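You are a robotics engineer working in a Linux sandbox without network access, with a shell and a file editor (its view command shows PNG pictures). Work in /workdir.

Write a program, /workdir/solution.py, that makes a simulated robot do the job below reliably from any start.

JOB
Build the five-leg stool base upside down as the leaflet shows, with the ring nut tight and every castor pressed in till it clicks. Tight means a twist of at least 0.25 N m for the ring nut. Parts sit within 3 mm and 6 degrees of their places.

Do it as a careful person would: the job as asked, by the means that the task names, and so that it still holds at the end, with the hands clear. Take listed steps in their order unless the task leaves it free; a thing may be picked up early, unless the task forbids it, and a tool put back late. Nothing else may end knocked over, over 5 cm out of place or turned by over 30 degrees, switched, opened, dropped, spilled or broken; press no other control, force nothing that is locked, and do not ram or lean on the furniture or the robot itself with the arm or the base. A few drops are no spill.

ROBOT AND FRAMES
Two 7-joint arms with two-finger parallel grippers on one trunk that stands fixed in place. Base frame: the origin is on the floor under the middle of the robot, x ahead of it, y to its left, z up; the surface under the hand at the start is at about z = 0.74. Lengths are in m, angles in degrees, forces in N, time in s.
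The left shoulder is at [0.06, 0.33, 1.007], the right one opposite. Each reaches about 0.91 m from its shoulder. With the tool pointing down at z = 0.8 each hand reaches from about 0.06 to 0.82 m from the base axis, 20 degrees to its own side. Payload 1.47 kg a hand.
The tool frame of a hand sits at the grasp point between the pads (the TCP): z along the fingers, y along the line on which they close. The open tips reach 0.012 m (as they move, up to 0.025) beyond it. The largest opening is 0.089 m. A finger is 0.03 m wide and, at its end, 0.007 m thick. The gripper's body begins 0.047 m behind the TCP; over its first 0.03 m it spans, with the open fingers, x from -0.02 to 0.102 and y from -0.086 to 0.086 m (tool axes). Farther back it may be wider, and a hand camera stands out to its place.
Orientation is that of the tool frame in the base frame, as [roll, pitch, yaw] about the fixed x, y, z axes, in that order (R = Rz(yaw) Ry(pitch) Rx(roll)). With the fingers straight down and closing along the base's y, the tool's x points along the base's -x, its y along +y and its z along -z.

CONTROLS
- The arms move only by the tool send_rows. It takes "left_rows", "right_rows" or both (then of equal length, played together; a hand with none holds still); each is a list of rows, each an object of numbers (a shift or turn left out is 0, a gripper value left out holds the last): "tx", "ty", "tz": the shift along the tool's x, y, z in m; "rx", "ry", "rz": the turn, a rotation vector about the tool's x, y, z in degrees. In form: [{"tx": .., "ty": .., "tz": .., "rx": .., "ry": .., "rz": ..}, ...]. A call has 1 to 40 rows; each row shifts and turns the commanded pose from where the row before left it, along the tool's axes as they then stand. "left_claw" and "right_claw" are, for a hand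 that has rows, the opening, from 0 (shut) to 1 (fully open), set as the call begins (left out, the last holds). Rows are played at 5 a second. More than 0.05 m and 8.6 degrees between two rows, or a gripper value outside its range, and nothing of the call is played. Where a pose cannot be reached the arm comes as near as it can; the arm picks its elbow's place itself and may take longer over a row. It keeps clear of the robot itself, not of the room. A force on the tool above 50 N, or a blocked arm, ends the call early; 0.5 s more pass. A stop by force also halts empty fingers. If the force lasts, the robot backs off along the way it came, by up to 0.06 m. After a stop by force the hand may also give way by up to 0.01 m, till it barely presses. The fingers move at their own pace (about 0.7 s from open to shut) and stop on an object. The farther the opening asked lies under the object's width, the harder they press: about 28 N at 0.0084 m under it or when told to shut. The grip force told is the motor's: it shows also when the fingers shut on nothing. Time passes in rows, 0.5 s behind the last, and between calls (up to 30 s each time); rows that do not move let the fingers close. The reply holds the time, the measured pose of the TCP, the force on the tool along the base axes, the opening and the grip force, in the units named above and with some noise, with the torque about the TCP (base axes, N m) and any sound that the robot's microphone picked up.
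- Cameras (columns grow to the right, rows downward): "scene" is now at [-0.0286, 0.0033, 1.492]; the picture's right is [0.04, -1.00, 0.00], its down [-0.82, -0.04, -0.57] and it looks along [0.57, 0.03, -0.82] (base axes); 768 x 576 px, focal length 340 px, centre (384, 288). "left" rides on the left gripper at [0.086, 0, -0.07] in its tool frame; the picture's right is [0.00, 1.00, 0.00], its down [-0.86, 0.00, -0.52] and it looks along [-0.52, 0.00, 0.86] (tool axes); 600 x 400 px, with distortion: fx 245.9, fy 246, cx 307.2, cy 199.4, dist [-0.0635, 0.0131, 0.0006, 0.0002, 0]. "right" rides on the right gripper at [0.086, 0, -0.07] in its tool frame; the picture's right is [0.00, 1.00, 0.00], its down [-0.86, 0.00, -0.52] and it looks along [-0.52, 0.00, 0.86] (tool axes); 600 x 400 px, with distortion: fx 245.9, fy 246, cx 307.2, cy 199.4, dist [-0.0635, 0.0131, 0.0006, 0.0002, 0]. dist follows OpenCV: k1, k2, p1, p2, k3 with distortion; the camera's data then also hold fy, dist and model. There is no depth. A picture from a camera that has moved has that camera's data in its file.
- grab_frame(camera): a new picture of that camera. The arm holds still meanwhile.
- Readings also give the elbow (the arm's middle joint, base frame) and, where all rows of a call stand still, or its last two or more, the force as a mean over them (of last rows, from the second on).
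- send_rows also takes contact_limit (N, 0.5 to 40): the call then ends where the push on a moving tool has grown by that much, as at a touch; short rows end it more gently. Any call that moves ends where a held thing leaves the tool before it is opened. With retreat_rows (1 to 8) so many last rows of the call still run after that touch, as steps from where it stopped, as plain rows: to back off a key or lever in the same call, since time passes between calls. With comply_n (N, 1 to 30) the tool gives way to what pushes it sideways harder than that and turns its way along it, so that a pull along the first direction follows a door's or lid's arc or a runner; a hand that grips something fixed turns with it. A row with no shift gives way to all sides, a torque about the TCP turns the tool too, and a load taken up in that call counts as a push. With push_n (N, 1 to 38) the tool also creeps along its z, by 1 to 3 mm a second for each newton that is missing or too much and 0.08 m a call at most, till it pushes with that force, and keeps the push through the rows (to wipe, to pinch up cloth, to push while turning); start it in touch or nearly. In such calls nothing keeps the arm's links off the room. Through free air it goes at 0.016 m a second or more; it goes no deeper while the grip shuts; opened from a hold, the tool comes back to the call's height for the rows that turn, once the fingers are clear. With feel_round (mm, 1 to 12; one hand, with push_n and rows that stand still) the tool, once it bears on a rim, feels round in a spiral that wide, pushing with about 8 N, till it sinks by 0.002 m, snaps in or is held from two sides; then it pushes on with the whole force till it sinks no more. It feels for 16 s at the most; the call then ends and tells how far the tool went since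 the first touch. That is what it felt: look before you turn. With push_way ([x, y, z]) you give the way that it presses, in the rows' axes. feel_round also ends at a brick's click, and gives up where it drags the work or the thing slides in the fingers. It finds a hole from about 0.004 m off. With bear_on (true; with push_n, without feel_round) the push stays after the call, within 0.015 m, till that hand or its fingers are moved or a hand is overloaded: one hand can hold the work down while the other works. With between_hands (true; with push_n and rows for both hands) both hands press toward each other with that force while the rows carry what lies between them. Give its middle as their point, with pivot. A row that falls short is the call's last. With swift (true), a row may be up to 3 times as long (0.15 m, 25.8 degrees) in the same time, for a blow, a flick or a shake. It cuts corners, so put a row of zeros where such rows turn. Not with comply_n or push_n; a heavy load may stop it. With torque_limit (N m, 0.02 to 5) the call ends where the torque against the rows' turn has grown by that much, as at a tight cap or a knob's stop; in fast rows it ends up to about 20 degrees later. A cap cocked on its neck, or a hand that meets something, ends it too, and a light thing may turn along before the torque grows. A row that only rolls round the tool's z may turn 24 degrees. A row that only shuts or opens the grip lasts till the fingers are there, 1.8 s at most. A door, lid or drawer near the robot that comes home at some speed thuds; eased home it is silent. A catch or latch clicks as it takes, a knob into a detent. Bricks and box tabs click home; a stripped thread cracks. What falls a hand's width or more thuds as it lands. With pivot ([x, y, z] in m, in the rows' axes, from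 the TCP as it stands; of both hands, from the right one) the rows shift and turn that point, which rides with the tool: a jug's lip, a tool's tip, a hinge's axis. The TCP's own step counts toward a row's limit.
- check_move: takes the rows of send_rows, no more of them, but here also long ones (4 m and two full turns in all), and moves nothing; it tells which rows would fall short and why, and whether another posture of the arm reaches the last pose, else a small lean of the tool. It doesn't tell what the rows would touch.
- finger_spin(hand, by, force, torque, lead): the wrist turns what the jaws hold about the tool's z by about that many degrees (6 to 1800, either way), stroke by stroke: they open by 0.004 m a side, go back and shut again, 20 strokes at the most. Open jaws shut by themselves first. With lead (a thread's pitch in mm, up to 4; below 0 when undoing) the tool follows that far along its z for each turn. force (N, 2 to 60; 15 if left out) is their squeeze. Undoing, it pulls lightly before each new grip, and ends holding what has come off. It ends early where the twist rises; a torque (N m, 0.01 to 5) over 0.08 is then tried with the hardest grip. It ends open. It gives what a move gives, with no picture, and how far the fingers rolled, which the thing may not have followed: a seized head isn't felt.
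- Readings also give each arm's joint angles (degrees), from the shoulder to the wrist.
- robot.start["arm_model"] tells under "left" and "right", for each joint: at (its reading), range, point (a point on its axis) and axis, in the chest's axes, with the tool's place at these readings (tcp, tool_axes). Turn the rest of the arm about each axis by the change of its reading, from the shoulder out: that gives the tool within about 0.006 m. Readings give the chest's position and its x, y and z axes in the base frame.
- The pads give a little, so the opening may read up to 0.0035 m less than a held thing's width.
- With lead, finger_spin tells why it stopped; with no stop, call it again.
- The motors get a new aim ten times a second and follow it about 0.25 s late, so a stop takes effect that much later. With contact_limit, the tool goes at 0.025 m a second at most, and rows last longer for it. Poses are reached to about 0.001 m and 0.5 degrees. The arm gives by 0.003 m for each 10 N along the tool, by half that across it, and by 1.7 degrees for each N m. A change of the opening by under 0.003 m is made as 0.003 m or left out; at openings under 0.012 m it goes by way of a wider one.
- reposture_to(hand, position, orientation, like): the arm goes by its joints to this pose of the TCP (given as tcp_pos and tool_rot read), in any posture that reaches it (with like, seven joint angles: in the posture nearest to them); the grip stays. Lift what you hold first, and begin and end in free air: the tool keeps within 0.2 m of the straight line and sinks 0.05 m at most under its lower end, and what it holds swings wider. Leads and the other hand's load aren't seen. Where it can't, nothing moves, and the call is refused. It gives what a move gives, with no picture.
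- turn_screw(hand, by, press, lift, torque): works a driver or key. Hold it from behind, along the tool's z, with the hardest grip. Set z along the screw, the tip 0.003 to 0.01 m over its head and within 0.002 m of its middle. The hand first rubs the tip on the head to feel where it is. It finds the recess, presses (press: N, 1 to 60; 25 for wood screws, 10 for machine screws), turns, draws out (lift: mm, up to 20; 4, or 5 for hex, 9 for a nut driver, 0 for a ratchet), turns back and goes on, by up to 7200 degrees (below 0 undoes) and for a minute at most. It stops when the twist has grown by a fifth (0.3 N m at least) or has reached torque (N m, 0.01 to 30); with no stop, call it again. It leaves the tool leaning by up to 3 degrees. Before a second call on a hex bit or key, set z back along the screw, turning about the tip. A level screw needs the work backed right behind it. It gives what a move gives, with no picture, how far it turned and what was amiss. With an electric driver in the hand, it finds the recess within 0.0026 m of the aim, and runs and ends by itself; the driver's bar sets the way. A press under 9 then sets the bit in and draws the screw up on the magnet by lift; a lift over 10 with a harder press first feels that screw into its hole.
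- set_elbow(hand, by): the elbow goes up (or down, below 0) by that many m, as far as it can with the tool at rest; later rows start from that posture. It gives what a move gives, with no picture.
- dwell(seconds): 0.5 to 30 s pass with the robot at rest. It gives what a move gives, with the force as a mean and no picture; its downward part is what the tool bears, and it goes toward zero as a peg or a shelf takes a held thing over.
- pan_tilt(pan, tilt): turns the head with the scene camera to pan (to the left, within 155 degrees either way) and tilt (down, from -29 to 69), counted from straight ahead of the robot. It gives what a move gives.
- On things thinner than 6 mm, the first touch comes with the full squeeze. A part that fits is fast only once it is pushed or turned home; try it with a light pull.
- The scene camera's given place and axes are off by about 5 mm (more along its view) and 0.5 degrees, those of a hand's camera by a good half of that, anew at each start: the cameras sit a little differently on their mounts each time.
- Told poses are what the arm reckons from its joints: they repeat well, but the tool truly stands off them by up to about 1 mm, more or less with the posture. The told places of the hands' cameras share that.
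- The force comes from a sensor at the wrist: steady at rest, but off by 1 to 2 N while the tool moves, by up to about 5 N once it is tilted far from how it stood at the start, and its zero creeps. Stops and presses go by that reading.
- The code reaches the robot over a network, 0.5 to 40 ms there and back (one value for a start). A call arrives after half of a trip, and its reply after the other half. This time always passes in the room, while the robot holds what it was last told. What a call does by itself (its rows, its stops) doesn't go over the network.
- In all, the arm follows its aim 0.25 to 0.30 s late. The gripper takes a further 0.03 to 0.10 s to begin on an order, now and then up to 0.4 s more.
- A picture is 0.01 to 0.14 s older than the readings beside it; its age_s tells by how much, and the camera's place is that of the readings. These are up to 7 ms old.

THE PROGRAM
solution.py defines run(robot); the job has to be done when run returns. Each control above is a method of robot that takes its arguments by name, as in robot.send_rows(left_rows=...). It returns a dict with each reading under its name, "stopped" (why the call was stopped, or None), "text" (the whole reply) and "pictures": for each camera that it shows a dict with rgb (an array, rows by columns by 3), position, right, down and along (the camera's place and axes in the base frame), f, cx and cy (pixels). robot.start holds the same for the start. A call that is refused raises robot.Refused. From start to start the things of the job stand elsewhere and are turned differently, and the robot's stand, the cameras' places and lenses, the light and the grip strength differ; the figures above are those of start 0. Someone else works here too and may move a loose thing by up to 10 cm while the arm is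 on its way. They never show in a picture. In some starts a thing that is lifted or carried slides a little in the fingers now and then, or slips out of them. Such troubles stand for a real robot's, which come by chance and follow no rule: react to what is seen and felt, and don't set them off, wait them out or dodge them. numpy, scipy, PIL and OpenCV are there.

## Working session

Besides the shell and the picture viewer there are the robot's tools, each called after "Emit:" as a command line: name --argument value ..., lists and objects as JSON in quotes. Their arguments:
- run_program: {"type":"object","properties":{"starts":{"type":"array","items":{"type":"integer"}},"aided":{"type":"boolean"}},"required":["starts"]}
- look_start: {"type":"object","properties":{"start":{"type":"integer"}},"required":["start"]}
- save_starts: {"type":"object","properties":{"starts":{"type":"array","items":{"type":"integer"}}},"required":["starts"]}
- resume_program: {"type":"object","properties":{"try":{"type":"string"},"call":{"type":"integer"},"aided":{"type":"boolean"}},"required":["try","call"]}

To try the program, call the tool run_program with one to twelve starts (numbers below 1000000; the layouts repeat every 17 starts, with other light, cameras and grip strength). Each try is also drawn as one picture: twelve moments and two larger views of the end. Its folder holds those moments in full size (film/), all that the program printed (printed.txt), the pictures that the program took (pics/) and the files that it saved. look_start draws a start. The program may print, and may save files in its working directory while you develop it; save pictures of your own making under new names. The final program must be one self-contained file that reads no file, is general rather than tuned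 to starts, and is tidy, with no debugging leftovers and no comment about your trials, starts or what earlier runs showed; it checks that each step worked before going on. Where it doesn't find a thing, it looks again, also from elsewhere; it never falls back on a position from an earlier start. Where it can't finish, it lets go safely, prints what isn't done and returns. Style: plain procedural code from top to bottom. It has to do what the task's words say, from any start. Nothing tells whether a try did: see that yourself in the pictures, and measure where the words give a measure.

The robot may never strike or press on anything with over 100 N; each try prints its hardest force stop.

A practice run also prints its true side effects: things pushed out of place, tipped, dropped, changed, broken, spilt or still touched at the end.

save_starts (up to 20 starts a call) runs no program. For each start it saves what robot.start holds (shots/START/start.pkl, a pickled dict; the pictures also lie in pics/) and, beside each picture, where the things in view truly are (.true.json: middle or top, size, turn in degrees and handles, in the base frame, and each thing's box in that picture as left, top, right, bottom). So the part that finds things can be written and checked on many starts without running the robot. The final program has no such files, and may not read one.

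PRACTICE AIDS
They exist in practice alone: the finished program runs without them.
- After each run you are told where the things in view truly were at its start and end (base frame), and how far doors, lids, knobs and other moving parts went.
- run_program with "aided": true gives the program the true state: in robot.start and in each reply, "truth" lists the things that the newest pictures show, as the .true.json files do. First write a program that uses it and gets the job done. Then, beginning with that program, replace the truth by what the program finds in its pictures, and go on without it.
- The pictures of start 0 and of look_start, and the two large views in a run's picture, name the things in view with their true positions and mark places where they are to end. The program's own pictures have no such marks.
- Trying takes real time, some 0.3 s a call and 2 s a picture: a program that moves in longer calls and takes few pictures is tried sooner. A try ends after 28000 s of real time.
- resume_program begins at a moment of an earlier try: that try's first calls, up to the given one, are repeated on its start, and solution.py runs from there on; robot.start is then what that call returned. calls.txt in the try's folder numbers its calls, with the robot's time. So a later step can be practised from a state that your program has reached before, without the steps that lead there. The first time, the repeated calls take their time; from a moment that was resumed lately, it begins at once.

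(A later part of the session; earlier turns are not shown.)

```bash
cd /workdir; ls; wc -l src/*; cat dev_common.py
```

```text
__pycache__
armov.py
cal.pkl
dev_common.py
dims.json
dv.py
exp1.py
exp2.py
exp3.py
exp4.py
exp_common.py
kin0.py
mont.py
ortho0.py
pics
runs
shapes_dev.py
shots
solution.py
src
src_old
start0
t1.py
t2.py
t3.py
t4.py
t5.py
t6.py
t7.py
t8.py
t9.py
t_ortho.py
t_room.py
t_shape.py
v
   80 src/a_geometry.py
  177 src/b_arm.py
  114 src/c_shapes.py
  110 src/d_models.py
  216 src/e_sight.py
  320 src/f_finding.py
  201 src/g_motion.py
  203 src/h_grasps.py
  213 src/i_handling.py
  377 src/j_job.py
 2011 total
import pickle, json, glob, sys, time, os, traceback
for f in sorted(glob.glob('/workdir/src/[a-z]_*.py')): exec(compile(open(f).read(),f,'exec'))
DEV={'calls':0,'pics':0,'log':open('dev.txt','w',1)}
def dlog(*a): print(f"[{DEV['calls']} t{ROBOT['now']['t']:.0f}]",*a,file=DEV['log'])
def r1(x,k=1000): return np.round(np.asarray(x)*k,1).tolist()
def six(T): return r1(T[:3,3])+r1(Rotation.from_matrix(T[:3,:3]).as_rotvec(degrees=True),1)
_command=command
def command(name,**a):
    DEV['calls']+=1; t0=ROBOT['now']['t']; r=_command(name,**a)
    if name=='grab_frame':
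        DEV['pic']=r['pictures'][a['camera']]; DEV['truth']=r.get('truth'); return r
    h=a.get('hand') or ('left' if 'left_rows' in a else 'right')
    extra={k:v for k,v in a.items() if not k.endswith('rows') and k not in('hand','like','position','orientation')}
    if r.get('stopped') or name not in('send_rows','reposture_to') or any(k in a for k in('contact_limit','push_n','comply_n','torque_limit')) or 'sound' in r or 'heard' in r['text']:
        txt=' | '.join(l for l in r['text'].split('\n') if not l.startswith(('left','right','t:','chest','head')))
        dlog('   ',name,h,extra,'F',r1(reading(h,'contact_force'),1),'w',r1(opening(h)),'z',r1(tool(h)[2,3]),'Tz',reading(h,'wrist_torque')[2],txt[:260])
    return r
_make_view=make_view
def make_view(camera,picture):
    v=_make_view(camera,picture); v['pic']=picture; v['call']=DEV['calls']; return v
def gam(rgb,g=0.7): return (255*(rgb[:,:,::-1]/255.)**g).astype(np.uint8)
def shot(view,parts,name='',s=1.5):
    im=cv2.resize(gam(view['pic']['rgb']),None,fx=s,fy=s,interpolation=cv2.INTER_CUBIC); cam=camera_of(view)
    for k,part in enumerate(parts):
        T=inverse(cam)@part['pose']; pts,_=seen_edges(view,part['kind'],T,[p for p in parts if p is not part])
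        for u in (pixels(view,apply(T,pts))+.5)*s-.5: cv2.circle(im,(int(u[0]*8),int(u[1]*8)),6,((0,0,255),(0,255,0),(255,0,0))[min(k,2)],-1,cv2.LINE_AA,3)
    cv2.putText(im,f"{view['call']} {name}",(5,20),0,.7,(0,255,255),2); cv2.imwrite(f"o{view['call']:04d}{name}.jpg",im)
def checkpoint(name):
    pickle.dump((DEV['calls'],ROOM,{k:ROBOT[k] for k in('arm','mount','held')}),open(f'ck_{name}.pkl','wb')); dlog('CHECKPOINT',name)
def restore(robot,path):
    n,room,rob=pickle.load(open(path,'rb')); DEV['calls']=n; ROOM.update(room); ROBOT.update(rob); ROBOT['link']=robot; ROBOT['now']=robot.start
```

```bash
cd /workdir; cat src/a_*.py src/b_*.py src/c_*.py
```

```text
import heapq

import cv2
import numpy as np
from scipy import ndimage
from scipy.spatial.transform import Rotation

HANDS = ("left", "right")
X, Y, Z = np.eye(3)

# What the program knows: the robot's last readings and what it has seen of the room.
ROBOT = {"link": None, "now": None, "arm": {}, "mount": {}, "rest": {}, "held": {}, "heard": ""}
ROOM = {"table": 0.74, "front": None, "wall": None, "leaflet": None, "parts": []}


class Failed(Exception):
    """A step did not work."""


def require(condition, trouble):
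    if not condition:
        raise Failed(trouble)


# ---------------------------------------------------------------- poses

def pose(rotation=None, place=(0, 0, 0)):
    result = np.eye(4)
    if rotation is not None:
        result[:3, :3] = rotation
    result[:3, 3] = place
    return result


def shift(x=0.0, y=0.0, z=0.0):
    return pose(None, (x, y, z))


def turn(axis, degrees):
    return pose(Rotation.from_rotvec(np.radians(degrees) * np.asarray(axis, float)).as_matrix())


def nudge(six):
    """The pose for a shift and a rotation vector (m, rad)."""
    return pose(Rotation.from_rotvec(six[3:]).as_matrix(), six[:3])


def inverse(frame):
    return np.linalg.inv(frame)


def apply(frame, points):
    """Points carried by one pose or by a stack of poses."""
    return points @ np.swapaxes(frame[..., :3, :3], -1, -2) + frame[..., None, :3, 3]


def unit(vectors):
    return vectors / np.maximum(np.linalg.norm(vectors, axis=-1, keepdims=True), 1e-12)


def length(vectors):
    return np.linalg.norm(vectors, axis=-1)


def angle_between(a, b):
    return np.degrees(np.arccos(np.clip(np.sum(unit(a) * unit(b), -1), -1, 1)))


def turn_between(a, b):
    """Degrees between the orientations of two poses."""
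    return np.degrees(Rotation.from_matrix(a[:3, :3].T @ b[:3, :3]).magnitude())


def heading_of(vector):
    return np.degrees(np.arctan2(vector[1], vector[0]))


def downward(place, heading, pitch=0.0, roll=0.0):
    """A tool pose: fingers down, camera toward heading, then pitched and rolled."""
    return shift(*place) @ turn(Z, heading) @ turn(X, 180) @ turn(Y, pitch) @ turn(X, roll)
# ---------------------------------------------------------------- the arms

FULL_OPENING = 0.0889


def command(name, **arguments):
    """Call the robot and keep its readings and what it heard."""
    reply = getattr(ROBOT["link"], name)(**arguments)
    ROBOT["heard"] += "".join(line for line in reply["text"].splitlines() if line.startswith("heard"))
    if "left_tcp_pos" in reply:
        ROBOT["now"] = reply
    return reply


def reading(hand, name):
    return np.array(ROBOT["now"][hand + "_" + name], float)


def tool(hand):
    rotation = Rotation.from_euler("xyz", reading(hand, "tool_rot"), degrees=True)
    return pose(rotation.as_matrix(), reading(hand, "tcp_pos"))


def joints(hand):
    return np.radians(reading(hand, "joint angles"))


def opening(hand):
    return float(reading(hand, "gripper_width"))


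def other(hand):
    return HANDS[hand == "left"]


def shoulder(hand):
    return ROBOT["arm"][hand]["point"][0]


def learn_arms(start):
    chest = pose(np.array(start["chest axes"]).T, start["chest position"])
    for hand in HANDS:
        model = start["arm_model"][hand]
        axes = Rotation.from_matrix(np.array(model["tool_axes"]).T).as_matrix()
        ROBOT["arm"][hand] = {
            "at": np.radians(model["at"]),
            "range": np.radians(model["range"]),
            "point": apply(chest, np.array(model["point"])),
            "axis": unit(np.array(model["axis"]) @ chest[:3, :3].T),
            "tool": chest @ pose(axes, model["tcp"]),
            "side": 1 if hand == "right" else -1,
        }


def forward(hand, postures):
    """Tool poses, joint points and joint axes for a stack of postures."""
    arm = ROBOT["arm"][hand]
    chain = np.tile(np.eye(4), (len(postures), 1, 1))
    points, axes = [], []
    for j, (point, axis) in enumerate(zip(arm["point"], arm["axis"])):
        points.append(chain[:, :3, :3] @ point + chain[:, :3, 3])
        axes.append(chain[:, :3, :3] @ axis)
        angle = (postures[:, j] - arm["at"][j])[:, None, None]
        cross = np.cross(np.eye(3), axis)
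        step = np.tile(np.eye(4), (len(postures), 1, 1))
        step[:, :3, :3] += np.sin(angle) * cross + (1 - np.cos(angle)) * (cross @ cross)
        step[:, :3, 3] = point - step[:, :3, :3] @ point
        chain = chain @ step
    return chain @ arm["tool"], np.stack(points, 1), np.stack(axes, 1)


def settle_joints(hand, targets, postures):
    """Bring postures to the target tool poses with the third joint kept as it is; tells which got there."""
    postures, live = postures.copy(), np.arange(len(postures))
    for _ in range(16):
        tools, points, axes = forward(hand, postures[live])
        miss = Rotation.from_matrix(targets[live, :3, :3] @ tools[:, :3, :3].transpose(0, 2, 1))
        error = np.hstack([targets[live, :3, 3] - tools[:, :3, 3], 0.3 * miss.as_rotvec()])
        rates = np.concatenate([np.cross(axes, tools[:, None, :3, 3] - points), 0.3 * axes], 2)
        rates[:, 2] = 0
        normal = rates.transpose(0, 2, 1) @ rates + 1e-4 * np.eye(6)
        step = (rates @ np.linalg.solve(normal, error[..., None]))[..., 0]
        postures[live] += step / np.maximum(1, np.abs(step).max(1, keepdims=True) / 0.5)
        postures[:, 3] = np.clip(postures[:, 3], 0.4, np.pi)
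        live = live[length(error) > 1e-3]
        if len(live) == 0:
            break
    postures[:, ::2] = (postures[:, ::2] + np.pi) % (2 * np.pi) - np.pi
    return postures, ~np.isin(np.arange(len(postures)), live)


def arm_balls(hand, postures):
    """Balls that cover the arm from the shoulder to the hand: centres and radii."""
    tools, points, axes = forward(hand, postures)
    axes = axes * ROBOT["arm"][hand]["side"]
    root, elbow, wrist = points[:, 0], points[:, 3], points[:, 4]
    tcp, out, along = tools[:, :3, 3], tools[:, :3, 0], tools[:, :3, 2]
    balls = [
        (root + 0.075 * axes[:, 1], 0.06),
        (root + 0.06 * axes[:, 1] + 0.1 * axes[:, 2], 0.06),
        (root + 0.19 * axes[:, 2], 0.055),
        (elbow, 0.06),
        (elbow - 0.075 * axes[:, 3], 0.055),
        (wrist - 0.25 * axes[:, 4] - 0.05 * axes[:, 3], 0.055),
        (wrist - 0.17 * axes[:, 4], 0.05),
        (wrist - 0.08 * axes[:, 4] - 0.015 * axes[:, 5], 0.055),
        (wrist - 0.02 * axes[:, 5], 0.055),
        (wrist + 0.02 * axes[:, 5], 0.05),
        (tcp - 0.255 * along, 0.05),
        (tcp - 0.19 * along, 0.048),
        (tcp - 0.125 * along, 0.052),
        (tcp - 0.07 * along + 0.08 * out, 0.03),
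    ]
    return np.stack([ball[0] for ball in balls], 1), np.array([ball[1] for ball in balls])


def room_gap(points):
    """Distance of points from the table, the walls and the leaflet."""
    x, y, z = np.moveaxis(points, -1, 0)
    behind, aside, _ = np.moveaxis(apply(inverse(ROOM["leaflet"]), points), -1, 0)
    leaflet = np.maximum.reduce([-behind, np.abs(aside) - 0.215, z - ROOM["table"] - 0.28])
    return np.minimum.reduce([z - ROOM["table"], y - ROOM["wall"], ROOM["front"] + 0.72 - x, leaflet])


def arm_gap(hand, postures, beside=None):
    """Least distance of the arm from the room and, given its posture, from the other arm."""
    centres, radii = arm_balls(hand, postures)
    gap = (room_gap(centres) - radii).min(1)
    if beside is not None:
        others, sizes = arm_balls(other(hand), beside[None])
        between = length(centres[:, :, None] - others) - radii[:, None] - sizes
        gap = np.minimum(gap, between.min((1, 2)) - 0.01)
    return gap


def strain(hand, postures, beside=None):
    """How awkward postures are: near a joint's end, stretched, folded or close to the room."""
    low, high = ROBOT["arm"][hand]["range"].T
    spare = np.degrees(np.minimum(postures - low, high - postures)).min(1)
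    angles = np.degrees(postures)
    gap = arm_gap(hand, postures, beside)
    cost = (np.maximum(0, 35 - spare) / 20) ** 2
    cost += (np.maximum(0, 55 - angles[:, 3]) / 20) ** 2
    cost += (np.maximum(0, 25 - np.abs(angles[:, 5])) / 25) ** 2
    cost += (np.maximum(0, 0.06 - gap) / 0.03) ** 2
    cost += (angles[:, 2] / 70) ** 2 + (angles[:, 4] / 150) ** 2
    return np.where((spare > 9) & (gap > 0.015) & (angles[:, 3] > 33), cost, np.inf)


def postures_for(hand, targets, beside=None, near=None, then=None):
    """The easiest posture for each target tool pose, and its strain (inf: out of reach).

    With then, each posture must also lead on smoothly to that tool pose.
    """
    side = ROBOT["arm"][hand]["side"]
    wrists = targets[:, :3, 3] - 0.247 * targets[:, :3, 2] - shoulder(hand)
    best, least = np.zeros((len(targets), 7)), np.full(len(targets), np.inf)
    for seeds in ([(0, 0)], [(0, 85), (0, -85), (35, 0), (-35, 0), (70, 0), (-70, 0)]):
        which = np.repeat(np.flatnonzero((least > 0.6) & (length(wrists) < 0.76)), len(seeds))
        if len(which) == 0:
            break
        postures = np.resize(np.radians([[0, 10, swing, 90, roll, 70, 0] for swing, roll in seeds]), (len(which), 7))
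        postures[:, 0] = side * np.arctan2(wrists[which, 1], wrists[which, 0]) - 0.7 * postures[:, 2]
        rest = forward(hand, postures)[0][:, :3, :3].transpose(0, 2, 1) @ targets[which, :3, :3]
        postures[:, 6] = side * np.arctan2(rest[:, 1, 0] - rest[:, 0, 1], rest[:, 0, 0] + rest[:, 1, 1])
        postures, reached = settle_joints(hand, targets[which], postures)
        cost = np.where(reached, strain(hand, postures, beside), np.inf)
        if then is not None:
            onward, reached = settle_joints(hand, then[which], postures)
            reached &= np.abs(onward - postures).max(1) < 0.8
            cost = np.where(reached, np.maximum(cost, strain(hand, onward, beside)), np.inf)
        if near is not None:
            cost += np.abs(postures - near).max(1) / 5
        for k in np.argsort(cost)[::-1]:
            if cost[k] < least[which[k]]:
                best[which[k]], least[which[k]] = postures[k], cost[k]
    return best, least
# ---------------------------------------------------------------- solid models (sizes in mm)

def drum(paint, radius, low, high, bore=0.0, top=None, arc=(0, 360), at=np.eye(4)):
    """A round piece about z, tapering to the radius top; a piece without paint is a cut."""
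    top = radius if top is None else top

    def holds(p):
        rho = np.hypot(p[..., 0], p[..., 1])
        outer = radius + (top - radius) * (p[..., 2] - low) / (high - low)
        inside = (p[..., 2] > low) & (p[..., 2] < high) & (rho < outer) & (rho >= bore)
        if arc[1] - arc[0] < 360:
            inside &= (np.degrees(np.arctan2(p[..., 1], p[..., 0])) - arc[0]) % 360 < arc[1] - arc[0]
        return inside

    def rim(r, z, degrees):
        angle = np.radians(degrees)
        return np.stack([r * np.cos(angle), r * np.sin(angle), z + 0 * angle], -1)

    curves = []
    for r, z in ((radius, low), (top, high), (bore, low), (bore, high)):
        if r > 0:
            count = int((arc[1] - arc[0]) / 360 * (16 + 2.2 * r)) + 1
            degrees = arc[0] + (arc[1] - arc[0]) * (np.arange(count) + 0.5) / count
            curves.append((rim(r, z, degrees), rim(1, 0, degrees + 90)))
    if arc[1] - arc[0] < 360:
        curves += [line(rim(r, low, end), rim(r, high, end)) for r in (radius, bore) for end in arc]
    return {"paint": paint, "at": at, "holds": holds, "curves": curves, "side": (radius, top, low, high)}


def brick(paint, start, end, half, low, high, half_end=None, high_end=None, at=np.eye(4)):
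    """A block along x that may narrow and slope toward its end."""
    half_end = half if half_end is None else half_end
    high_end = high if high_end is None else high_end

    def holds(p):
        share = (p[..., 0] - start) / (end - start)
        return ((share > 0) & (share < 1) & (np.abs(p[..., 1]) < half + (half_end - half) * share)
                & (p[..., 2] > low) & (p[..., 2] < high + (high_end - high) * share))

    faces = [np.array([[x, -y, low], [x, y, low], [x, y, z], [x, -y, z]], float)
             for x, y, z in ((start, half, high), (end, half_end, high_end))]
    curves = [line(faces[0][k], faces[1][k]) for k in range(4)]
    curves += [line(face[k], face[k - 1]) for face in faces for k in range(4)]
    return {"paint": paint, "at": at, "holds": holds, "curves": curves, "side": None}


def line(a, b):
    count = int(np.sqrt(length(b - a)) * 1.3 + 0.37) + 1
    share = (np.arange(count)[:, None] + 0.7) / (count + 0.4)
    return a + (b - a) * share, np.tile(unit(b - a), (count, 1))


def paint_at(pieces, points):
    """For each point the index of the piece that it lies in, or -1."""
    result = np.full(points.shape[:-1], -1, np.int8)
    for index, piece in enumerate(pieces):
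        local = (points - piece["at"][:3, 3].astype(points.dtype)) @ piece["at"][:3, :3].astype(points.dtype)
        result[piece["holds"](local)] = index if piece["paint"] else -1
    return result


def build(pieces, cell=1):
    """A model in metres: its sharp edges, round sides, distance field and surface points."""
    points = np.vstack([apply(p["at"], curve[0]) for p in pieces for curve in p["curves"]])
    tangents = np.vstack([curve[1] @ p["at"][:3, :3].T for p in pieces for curve in p["curves"]])
    across = unit(np.cross(tangents, [0.21, 0.37, 0.9]))
    angle = np.radians(np.arange(0, 360, 15))[:, None, None]
    around = np.cos(angle) * across + np.sin(angle) * np.cross(tangents, across)
    free = paint_at(pieces, points + 0.25 * around) < 0
    sharp = (free.mean(0) > 0.57) & (free.mean(0) < 0.92)
    outward = unit((around * free[..., None]).sum(0))

    corner = np.floor(points.min(0)) - 3.5 * cell
    cells = np.indices(np.ceil((points.max(0) - corner) / cell + 4).astype(int), np.float32)
    index = paint_at(pieces, np.moveaxis(cells, 0, -1) * cell + corner.astype(np.float32))
    solid = index >= 0
    field = np.where(solid, 0.5 - ndimage.distance_transform_edt(solid),
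                     ndimage.distance_transform_edt(~solid) - 0.5).astype(np.float32)
    skin = np.random.default_rng(0).permutation(np.argwhere(field == -0.5))
    skin = skin[np.sort(np.unique(skin // 4, axis=0, return_index=True)[1])]
    smooth = ndimage.gaussian_filter(field, 1.2)
    normals = unit(np.stack([np.gradient(smooth, axis=k)[tuple(skin.T)] for k in range(3)], 1))
    return {
        "edges": points[sharp] / 1000, "tangents": tangents[sharp], "outward": outward[sharp],
        "sides": [(p["at"], *p["side"]) for p in pieces if p["side"] and p["paint"]],
        "cell": cell / 1000, "corner": corner / 1000, "field": field * (cell / 1000),
        "middle": (np.argwhere(solid).mean(0) * cell + corner) / 1000,
        "skin": ((skin + 0.5 * normals) * cell + corner) / 1000, "normals": normals,
        "paints": np.array([piece["paint"] or "" for piece in pieces])[index[tuple(skin.T)]],
    }


def distance_to(model, points):
    """Signed distance of points (in the model's frame) from its surface."""
    cells = (points - model["corner"]) / model["cell"]
    inner = np.clip(cells, 0, np.array(model["field"].shape) - 1)
    near = model["field"][tuple(np.moveaxis(np.rint(inner).astype(int), -1, 0))]
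    return near + length(cells - inner) * model["cell"]


def outline(model, eye):
    """All edges of a model and the horizons of its round sides as seen from eye."""
    points, tangents, outward = [model["edges"]], [model["tangents"]], [model["outward"]]
    for at, radius, top, low, high in model["sides"]:
        local = (eye * 1000 - at[:3, 3]) @ at[:3, :3]
        level = radius + (top - radius) * (local[2] - low) / (high - low)
        swing = np.arccos(np.clip(level / max(np.hypot(local[0], local[1]), 1e-6), -1, 1))
        for angle in np.arctan2(local[1], local[0]) + np.array([swing, -swing]):
            ray = np.array([np.cos(angle), np.sin(angle), 0])
            along, direction = line(radius * ray + low * Z, top * ray + high * Z)
            points.append(apply(at, along) / 1000)
            tangents.append(direction @ at[:3, :3].T)
            outward.append(np.tile(at[:3, :3] @ ray, (len(along), 1)))
    return np.vstack(points), np.vstack(tangents), np.vstack(outward)
```

```bash
cd /workdir; cat src/d_*.py src/e_*.py
```

```text
def hub_pieces():
    pieces = [drum("metal", 62, 0, 46), drum("metal", 19.4, 46, 73.8, 13.85),
              drum("metal", 19.4, 73.8, 75.7, 13.85, top=17.2)]
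    for k in range(5):
        at = turn(Z, 72 * k)
        pieces += [brick(None, 34.15, 46.4, 13.15, 7.8, 46, at=at), brick(None, 45, 63, 7.27, 7.8, 46, at=at),
                   brick(None, 60, 61.57, 7.27, 7.8, 46, at=at)]
    return pieces


def leg_pieces():
    return [brick("black", 0, 10.6, 12.43, 9, 45.8), brick("black", 9.6, 29.8, 6.5, 7.8, 45.8),
            brick("black", 28.8, 194, 17.9, 0, 45.3, 12.95, 25.3),
            drum("black", 14.95, 0, 39.8, at=shift(202.4)), drum(None, 8.33, 8, 39.8, at=shift(202.4))]


def castor_pieces():
    axle = shift(19.2, 0, 59) @ turn(X, 90)
    pieces = [drum("steel", 3.5, 0, 2.6, top=5.48), drum("steel", 5.48, 2.6, 27.6),
              drum("black", 10.6, 26.45, 52), drum(None, 26, -23.45, 23.45, at=axle),
              drum("black", 28.65, -23.45, 23.45, 26, arc=(170.2, 311.5), at=axle),
              drum("black", 20, -6, 6, at=axle)]
    for at in (axle, axle @ turn(X, 180)):
        pieces += [drum("tyre", 23.9, 4.85, 14, top=25, at=at), drum("tyre", 25, 14, 23.1, top=23.9, at=at),
                   drum("black", 18.9, 22.1, 23.9, at=at)]
    return pieces


def tray_pieces():
    pieces = [brick("wood", -210.4, 210.4, 130.3, 0, 12), brick("wood", -196.4, 168.8, 14.2, 11, 40, at=shift(0, -88)),
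              drum("wood", 15.6, 11, 18.3, at=shift(-80, 69))]
    for k in range(5):
        pieces += [drum(None, 5.7, 12, 40, at=shift(84 * k - 182, -88)),
                   drum("wood", 4.2, 11, 22.6, at=shift(84 * k - 168, -17.6))]
    return pieces


MODELS = {
    "hub": build(hub_pieces()),
    "leg": build(leg_pieces()),
    "plate": build([drum("brass", 57.5, 0, 4.1, 19.85), drum("brass", 26, 3, 16, 19.85)]),
    "nut": build([drum("orange", 27.7, 0, 18, 19.6)]),
    "insert": build([drum("white", 7.9, 0, 26.4, 5.8), drum("white", 11.6, 25.4, 31.1, 5.8)]),
    "castor": build(castor_pieces()),
    "tray": build(tray_pieces(), 2),
    "board": build([brick("wood", -210, 210, 125, 0, 12)], 2),
    "leaflet": build([brick("white", 0, 4, 210, 0, 320)], 2),
}

BOARDS = ("tray", "board")
WHEEL = shift(0.0192, 0, 0.059)


# ---------------------------------------------------------------- the things on the table

def parts_of(*kinds, state=None):
    return [part for part in ROOM["parts"] if part["kind"] in kinds and state in (None, part["state"])]


def without(things, *parts):
    return [thing for thing in things if not any(thing is part for part in parts)]


def things_but(*parts):
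    """Everything on the table, without these parts and what the hands hold."""
    return without(ROOM["parts"], *parts, *ROBOT["held"].values())


def middle_of(part):
    return apply(part["pose"], MODELS[part["kind"]]["middle"][None])[0]


def gap_to(things, points, most=0.04):
    """Distance of points from these things, up to most."""
    gap = np.full(points.shape[:-1], most)
    low = points[..., 2] < ROOM["table"] + 0.14 + most
    spots, nearest = points[low], gap[low]
    for thing in things:
        model = MODELS[thing["kind"]]
        body = apply(thing["pose"], model["skin"][::5])
        near = ((spots > body.min(0) - most - 0.005) & (spots < body.max(0) + most + 0.005)).all(1)
        nearest[near] = np.minimum(nearest[near], distance_to(model, apply(inverse(thing["pose"]), spots[near])))
    gap[low] = nearest
    return gap


def floor_under(points):
    """The height of the table or the board under each point."""
    flat = points * [1, 1, 0] + (ROOM["table"] + 0.006) * Z
    return ROOM["table"] + 0.012 * (gap_to(parts_of(*BOARDS), flat, 0.002) < 0)


def grounded(kind, frames):
    """Poses lowered or raised till the thing touches the table or a board."""
    skin = apply(frames, MODELS[kind]["skin"][:600])
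    result = frames.copy()
    result[..., 2, 3] += np.max(floor_under(skin) - skin[..., 2], -1)
    return result


def riders_of(part):
    """The parts that are fitted to this one."""
    return [thing for thing in ROOM["parts"] if thing["state"] == "built" and thing["base"] is part]


def move(part, frame):
    """Note a part's new pose, and that of everything fitted to it."""
    for rider in riders_of(part):
        move(rider, frame @ inverse(part["pose"]) @ rider["pose"])
    part["pose"] = frame
# ---------------------------------------------------------------- pictures

def tip_reach(width):
    """How far the fingertips stand beyond the TCP at this opening."""
    return np.sqrt(0.055 ** 2 - (0.0355 - (FULL_OPENING - width) / 2) ** 2) - 0.030


def hand_boxes(width):
    """Boxes (middles and half sizes, tool frame) that cover the fingers, the body and the camera."""
    half, tip = width / 2, tip_reach(width)
    spans = []
    for side in (1, -1):
        for x, inner, outer, back, front in ((0.015, half, half + 0.007, tip - 0.022, tip),
                                             (0.015, half, half + 0.012, tip - 0.047, tip - 0.022),
                                             (0.016, half, half + 0.04, tip - 0.075, tip - 0.047),
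                                             (0.018, 0.02, 0.055 + half / 2, -0.1, tip - 0.075)):
            spans.append([(-x, x), sorted((side * inner, side * outer)), (back, front)])
    spans.append([(-0.022, 0.022), (-0.03, 0.03), (-0.09, -0.047)])
    spans.append([(-0.04, 0.04), (-0.05, 0.05), (-0.17, -0.077)])
    spans.append([(0.062, 0.104), (-0.02, 0.02), (-0.11, -0.047)])
    spans = np.array(spans)
    return spans.mean(2), (spans[..., 1] - spans[..., 0]) / 2


def camera_of(view):
    """The camera's true pose: the told one, put right by what was learnt of its mount."""
    return view["told"] @ ROBOT["mount"][view["camera"]]


def make_view(camera, picture):
    axes = np.array([picture["right"], picture["down"], picture["along"]]).T
    told = pose(Rotation.from_matrix(axes).as_matrix(), picture["position"])
    smooth = cv2.GaussianBlur(picture["rgb"].astype(np.float32), (0, 0), 0.7)
    slopes = [np.rint(cv2.Sobel(smooth, cv2.CV_32F, dx, 1 - dx, scale=2)).astype(np.int16) for dx in (1, 0)]
    return {
        "camera": camera, "told": told, "rgb": picture["rgb"], "slopes": slopes,
        "grain": float(np.median(np.abs(slopes[0]))) / 16 + 0.25,
        "focus": np.array([picture["f"], picture.get("fy", picture["f"])]),
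        "centre": np.array([picture["cx"], picture["cy"]]) + PIXEL_SHIFT,
        "lens": picture.get("dist", np.zeros(5)),
        "hands": {hand: (tool(hand), opening(hand), joints(hand)) for hand in HANDS},
    }


PIXEL_SHIFT = np.array([-0.5, 0.55])


def pixels(view, points):
    """Where points, given in the camera's frame, show in its picture."""
    depth = np.maximum(points[..., 2], 1e-3)
    x, y = np.clip(points[..., 0] / depth, -2, 2), np.clip(points[..., 1] / depth, -2, 2)
    k1, k2, p1, p2, k3 = view["lens"]
    r2 = x * x + y * y
    gain = 1 + r2 * (k1 + r2 * (k2 + r2 * k3))
    bent = np.stack([x * gain + 2 * p1 * x * y + p2 * (r2 + 2 * x * x),
                     y * gain + p1 * (r2 + 2 * y * y) + 2 * p2 * x * y], -1)
    return bent * view["focus"] + view["centre"]


def in_picture(view, spots, margin=3):
    rows, columns = view["rgb"].shape[:2]
    return ((spots > margin) & (spots < np.array([columns, rows]) - 1 - margin)).all(-1)


def sample(image, spots):
    """The image's values at a two-dimensional array of pixel places."""
    return cv2.remap(image, spots.astype(np.float32), None, cv2.INTER_LINEAR, borderMode=cv2.BORDER_REPLICATE)


def behind_hands(view, points, margin=0.0015):
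    """Which points (base frame) are hidden from the camera by a hand or an arm."""
    eye = camera_of(view)[:3, 3]
    hidden = np.zeros(len(points), bool)
    for hand, (frame, width, posture) in view["hands"].items():
        middles, halves = hand_boxes(width)
        if hand == view["camera"]:
            middles, halves = middles[:-1], halves[:-1]
        else:
            centres, radii = arm_balls(hand, posture[None])
            rays = points - eye
            share = np.clip((centres[0] - eye) @ rays.T / (rays * rays).sum(1), 0, 1)
            hidden |= (length(eye + share[..., None] * rays - centres[0][:, None]) < radii[:, None] + 0.01).any(0)
        start = apply(inverse(frame), eye[None])
        rays = apply(inverse(frame), points) - start + 1e-9
        ends = [(middles[:, None] + side * (halves[:, None] + margin) - start) / rays for side in (1, -1)]
        enter, leave = np.minimum(*ends).max(2), np.maximum(*ends).min(2)
        hidden |= ((enter < leave) & (enter < 1) & (leave > 0)).any(0)
    return hidden


RAY_STEPS = np.concatenate([np.arange(0.001, 0.012, 0.0012), np.geomspace(0.013, 0.16, 26)])[:, None, None]


def behind_parts(eye, points, parts):
    """Which points (base frame) are hidden from eye by these parts."""
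    hidden = np.zeros(len(points), bool)
    if len(points):
        trail = points + RAY_STEPS * unit(eye - points)
        low, high = trail.min((0, 1)), trail.max((0, 1))
        for part in parts:
            model = MODELS[part["kind"]]
            skin = apply(part["pose"], model["skin"][:80])
            if (skin.max(0) > low - 0.01).all() and (skin.min(0) < high + 0.01).all():
                hidden |= (distance_to(model, apply(inverse(part["pose"]), trail)) < 0).any(0)
    return hidden


def seen_edges(view, kind, seen_at, others):
    """The visible edge points (part's frame) of a part that stands at seen_at in the camera's frame."""
    camera = camera_of(view)
    model, frame = MODELS[kind], camera @ seen_at
    points, tangents, outward = outline(model, inverse(seen_at)[:3, 3])
    local = apply(seen_at, points)
    keep = in_picture(view, pixels(view, local)) & (local[:, 2] > 0.03)
    keep &= np.abs(np.sum(unit(local) * (tangents @ seen_at[:3, :3].T), 1)) < 0.94
    keep &= distance_to(model, points) < 1.2 * model["cell"]
    lifted = apply(frame, points + 0.9 * model["cell"] * outward)
    keep[keep] = ~behind_hands(view, apply(frame, points[keep]))
    keep[keep] = ~behind_parts(camera[:3, 3], lifted[keep], [{"kind": kind, "pose": frame}, *others])
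    return points[keep], tangents[keep]


def find_edges(view, spots, normals, reach):
    """Along each normal: where the picture has edges (pixels from the spot) and how clear they are."""
    step = 0.5 if reach < 6 else 1.0
    offsets = np.arange(-reach - step, reach + 1.5 * step, step)
    sideways = normals[:, ::-1] * [1, -1]
    trail = spots[:, None] + offsets[:, None] * normals[:, None]
    dx, dy = (sum(sample(slope, trail + aside * sideways[:, None]) for aside in (-1.3, 0, 1.3)) / 48
              for slope in view["slopes"])
    across = length(dx * normals[:, None, None, 0] + dy * normals[:, None, None, 1]) / np.sqrt(3)
    along = length(dx * sideways[:, None, None, 0] + dy * sideways[:, None, None, 1]) / np.sqrt(3)
    before, here, after = across[:, :-2], across[:, 1:-1], across[:, 2:]
    peak = (here > before) & (here >= after)
    places = offsets[1:-1] + step * 0.5 * (after - before) / np.maximum(2 * here - before - after, 1e-6) * peak
    clear = np.maximum(0, here - 1.2 * along[:, 1:-1] - 1.3 * view["grain"])
    return places, peak * clear / (clear + 2.5)


def align(sightings, place, spread, reaches=(8, 4, 2.5)):
    """Fit models' edges to pictures.

    A sighting is (view, kind, parts that may hide it); place(values) gives, for each sighting, the
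    part's pose in the camera's frame; spread is how far each value is expected to be from zero.
    Returns the values and the share of edge points that the pictures bear out.
    """
    spread = np.array(spread, float)
    values = np.zeros(len(spread))
    for reach in reaches:
        poses = place(values)
        trials = [place(values + 1e-5 * change) for change in np.eye(len(values))]
        rates, places, clear = [], [], []
        for k, (view, kind, others) in enumerate(sightings):
            points, tangents = seen_edges(view, kind, poses[k], others)
            if len(points) == 0:
                continue
            spots = pixels(view, apply(poses[k], points))
            normals = unit(pixels(view, apply(poses[k], points + 1e-4 * tangents)) - spots)[:, ::-1] * [1, -1]
            moved = pixels(view, apply(np.array([trial[k] for trial in trials]), points))
            rates.append(((moved - spots) * normals).sum(2).T / 1e-5)
            found = find_edges(view, spots, normals, reach)
            places.append(found[0])
            clear.append(found[1])
        if not rates:
            return values, 0.0
        rates, places, clear = np.vstack(rates) * spread, np.vstack(places), np.vstack(clear)
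        change = np.zeros(len(values))
        for blur in np.geomspace(reach / 2, max(0.6, reach / 8), 10):
            pull = clear * np.exp(-0.5 * ((places - (rates @ change)[:, None]) / blur) ** 2)
            total = pull.sum(1)
            weight = total / (total + 0.2)
            goal = (pull * places).sum(1) / (total + 1e-9)
            weighted = rates.T * weight / 2.0
            change = np.linalg.solve(weighted @ rates + np.eye(len(values)), weighted @ goal - values / spread)
        values = values + change * spread
    return values, float(weight.sum() / max(len(weight), 25))


def refit(part, views, spread, reaches=(8, 4, 2.5), others=(), axes=None, riders=()):
    """A part's pose fitted to pictures, helped by the parts that ride on it.

    The spread is in mm and degrees, along axes or else the base's.
    """
    group = [part, *riders]
    middle = pose(axes, middle_of(group[-1]))
    pairs = [(view, member) for view in views for member in group]
    cameras = np.array([inverse(camera_of(view)) @ middle for view, _ in pairs])
    members = np.array([inverse(middle) @ member["pose"] for _, member in pairs])
    sightings = [(view, member["kind"], without([*group, *others], member)) for view, member in pairs]
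    spread = np.array(spread) * ([0.001] * 3 + [np.pi / 180] * 3)
    values, share = align(sightings, lambda values: cameras @ nudge(values) @ members, spread, reaches)
    return {"kind": part["kind"], "pose": middle @ nudge(values) @ members[0], "share": share}


def calibrate(views, parts):
    """Learn how each camera sits on its mount, from pictures of parts that lie flat."""
    cameras = list(ROBOT["mount"])
    pairs = [(view, k) for view in views for k in range(len(parts))]
    backs = np.array([inverse(camera_of(view)) for view, _ in pairs])

    def moved(values):
        mounts = np.array([nudge(six) for six in values[:18].reshape(-1, 6)])
        slides = [nudge([x, y, 0, 0, 0, yaw]) for x, y, yaw in values[18:].reshape(-1, 3)]
        return mounts, np.array([part["pose"] @ slide for part, slide in zip(parts, slides)])

    def place(values):
        mounts, poses = moved(values)
        return mounts[[cameras.index(view["camera"]) for view, _ in pairs]] @ backs @ poses[[k for _, k in pairs]]

    sightings = [(view, parts[k]["kind"], without(ROOM["parts"], parts[k])) for view, k in pairs]
    spread = ([0.003] * 3 + [0.006] * 3) * len(cameras) + [0.003, 0.003, 0.02] * len(parts)
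    mounts, poses = moved(align(sightings, place, spread, (8, 4, 2.5, 2.5))[0])
    for camera, mount in zip(cameras, mounts):
        ROBOT["mount"][camera] = ROBOT["mount"][camera] @ inverse(mount)
    for part, frame in zip(parts, poses):
        part["pose"] = frame
```

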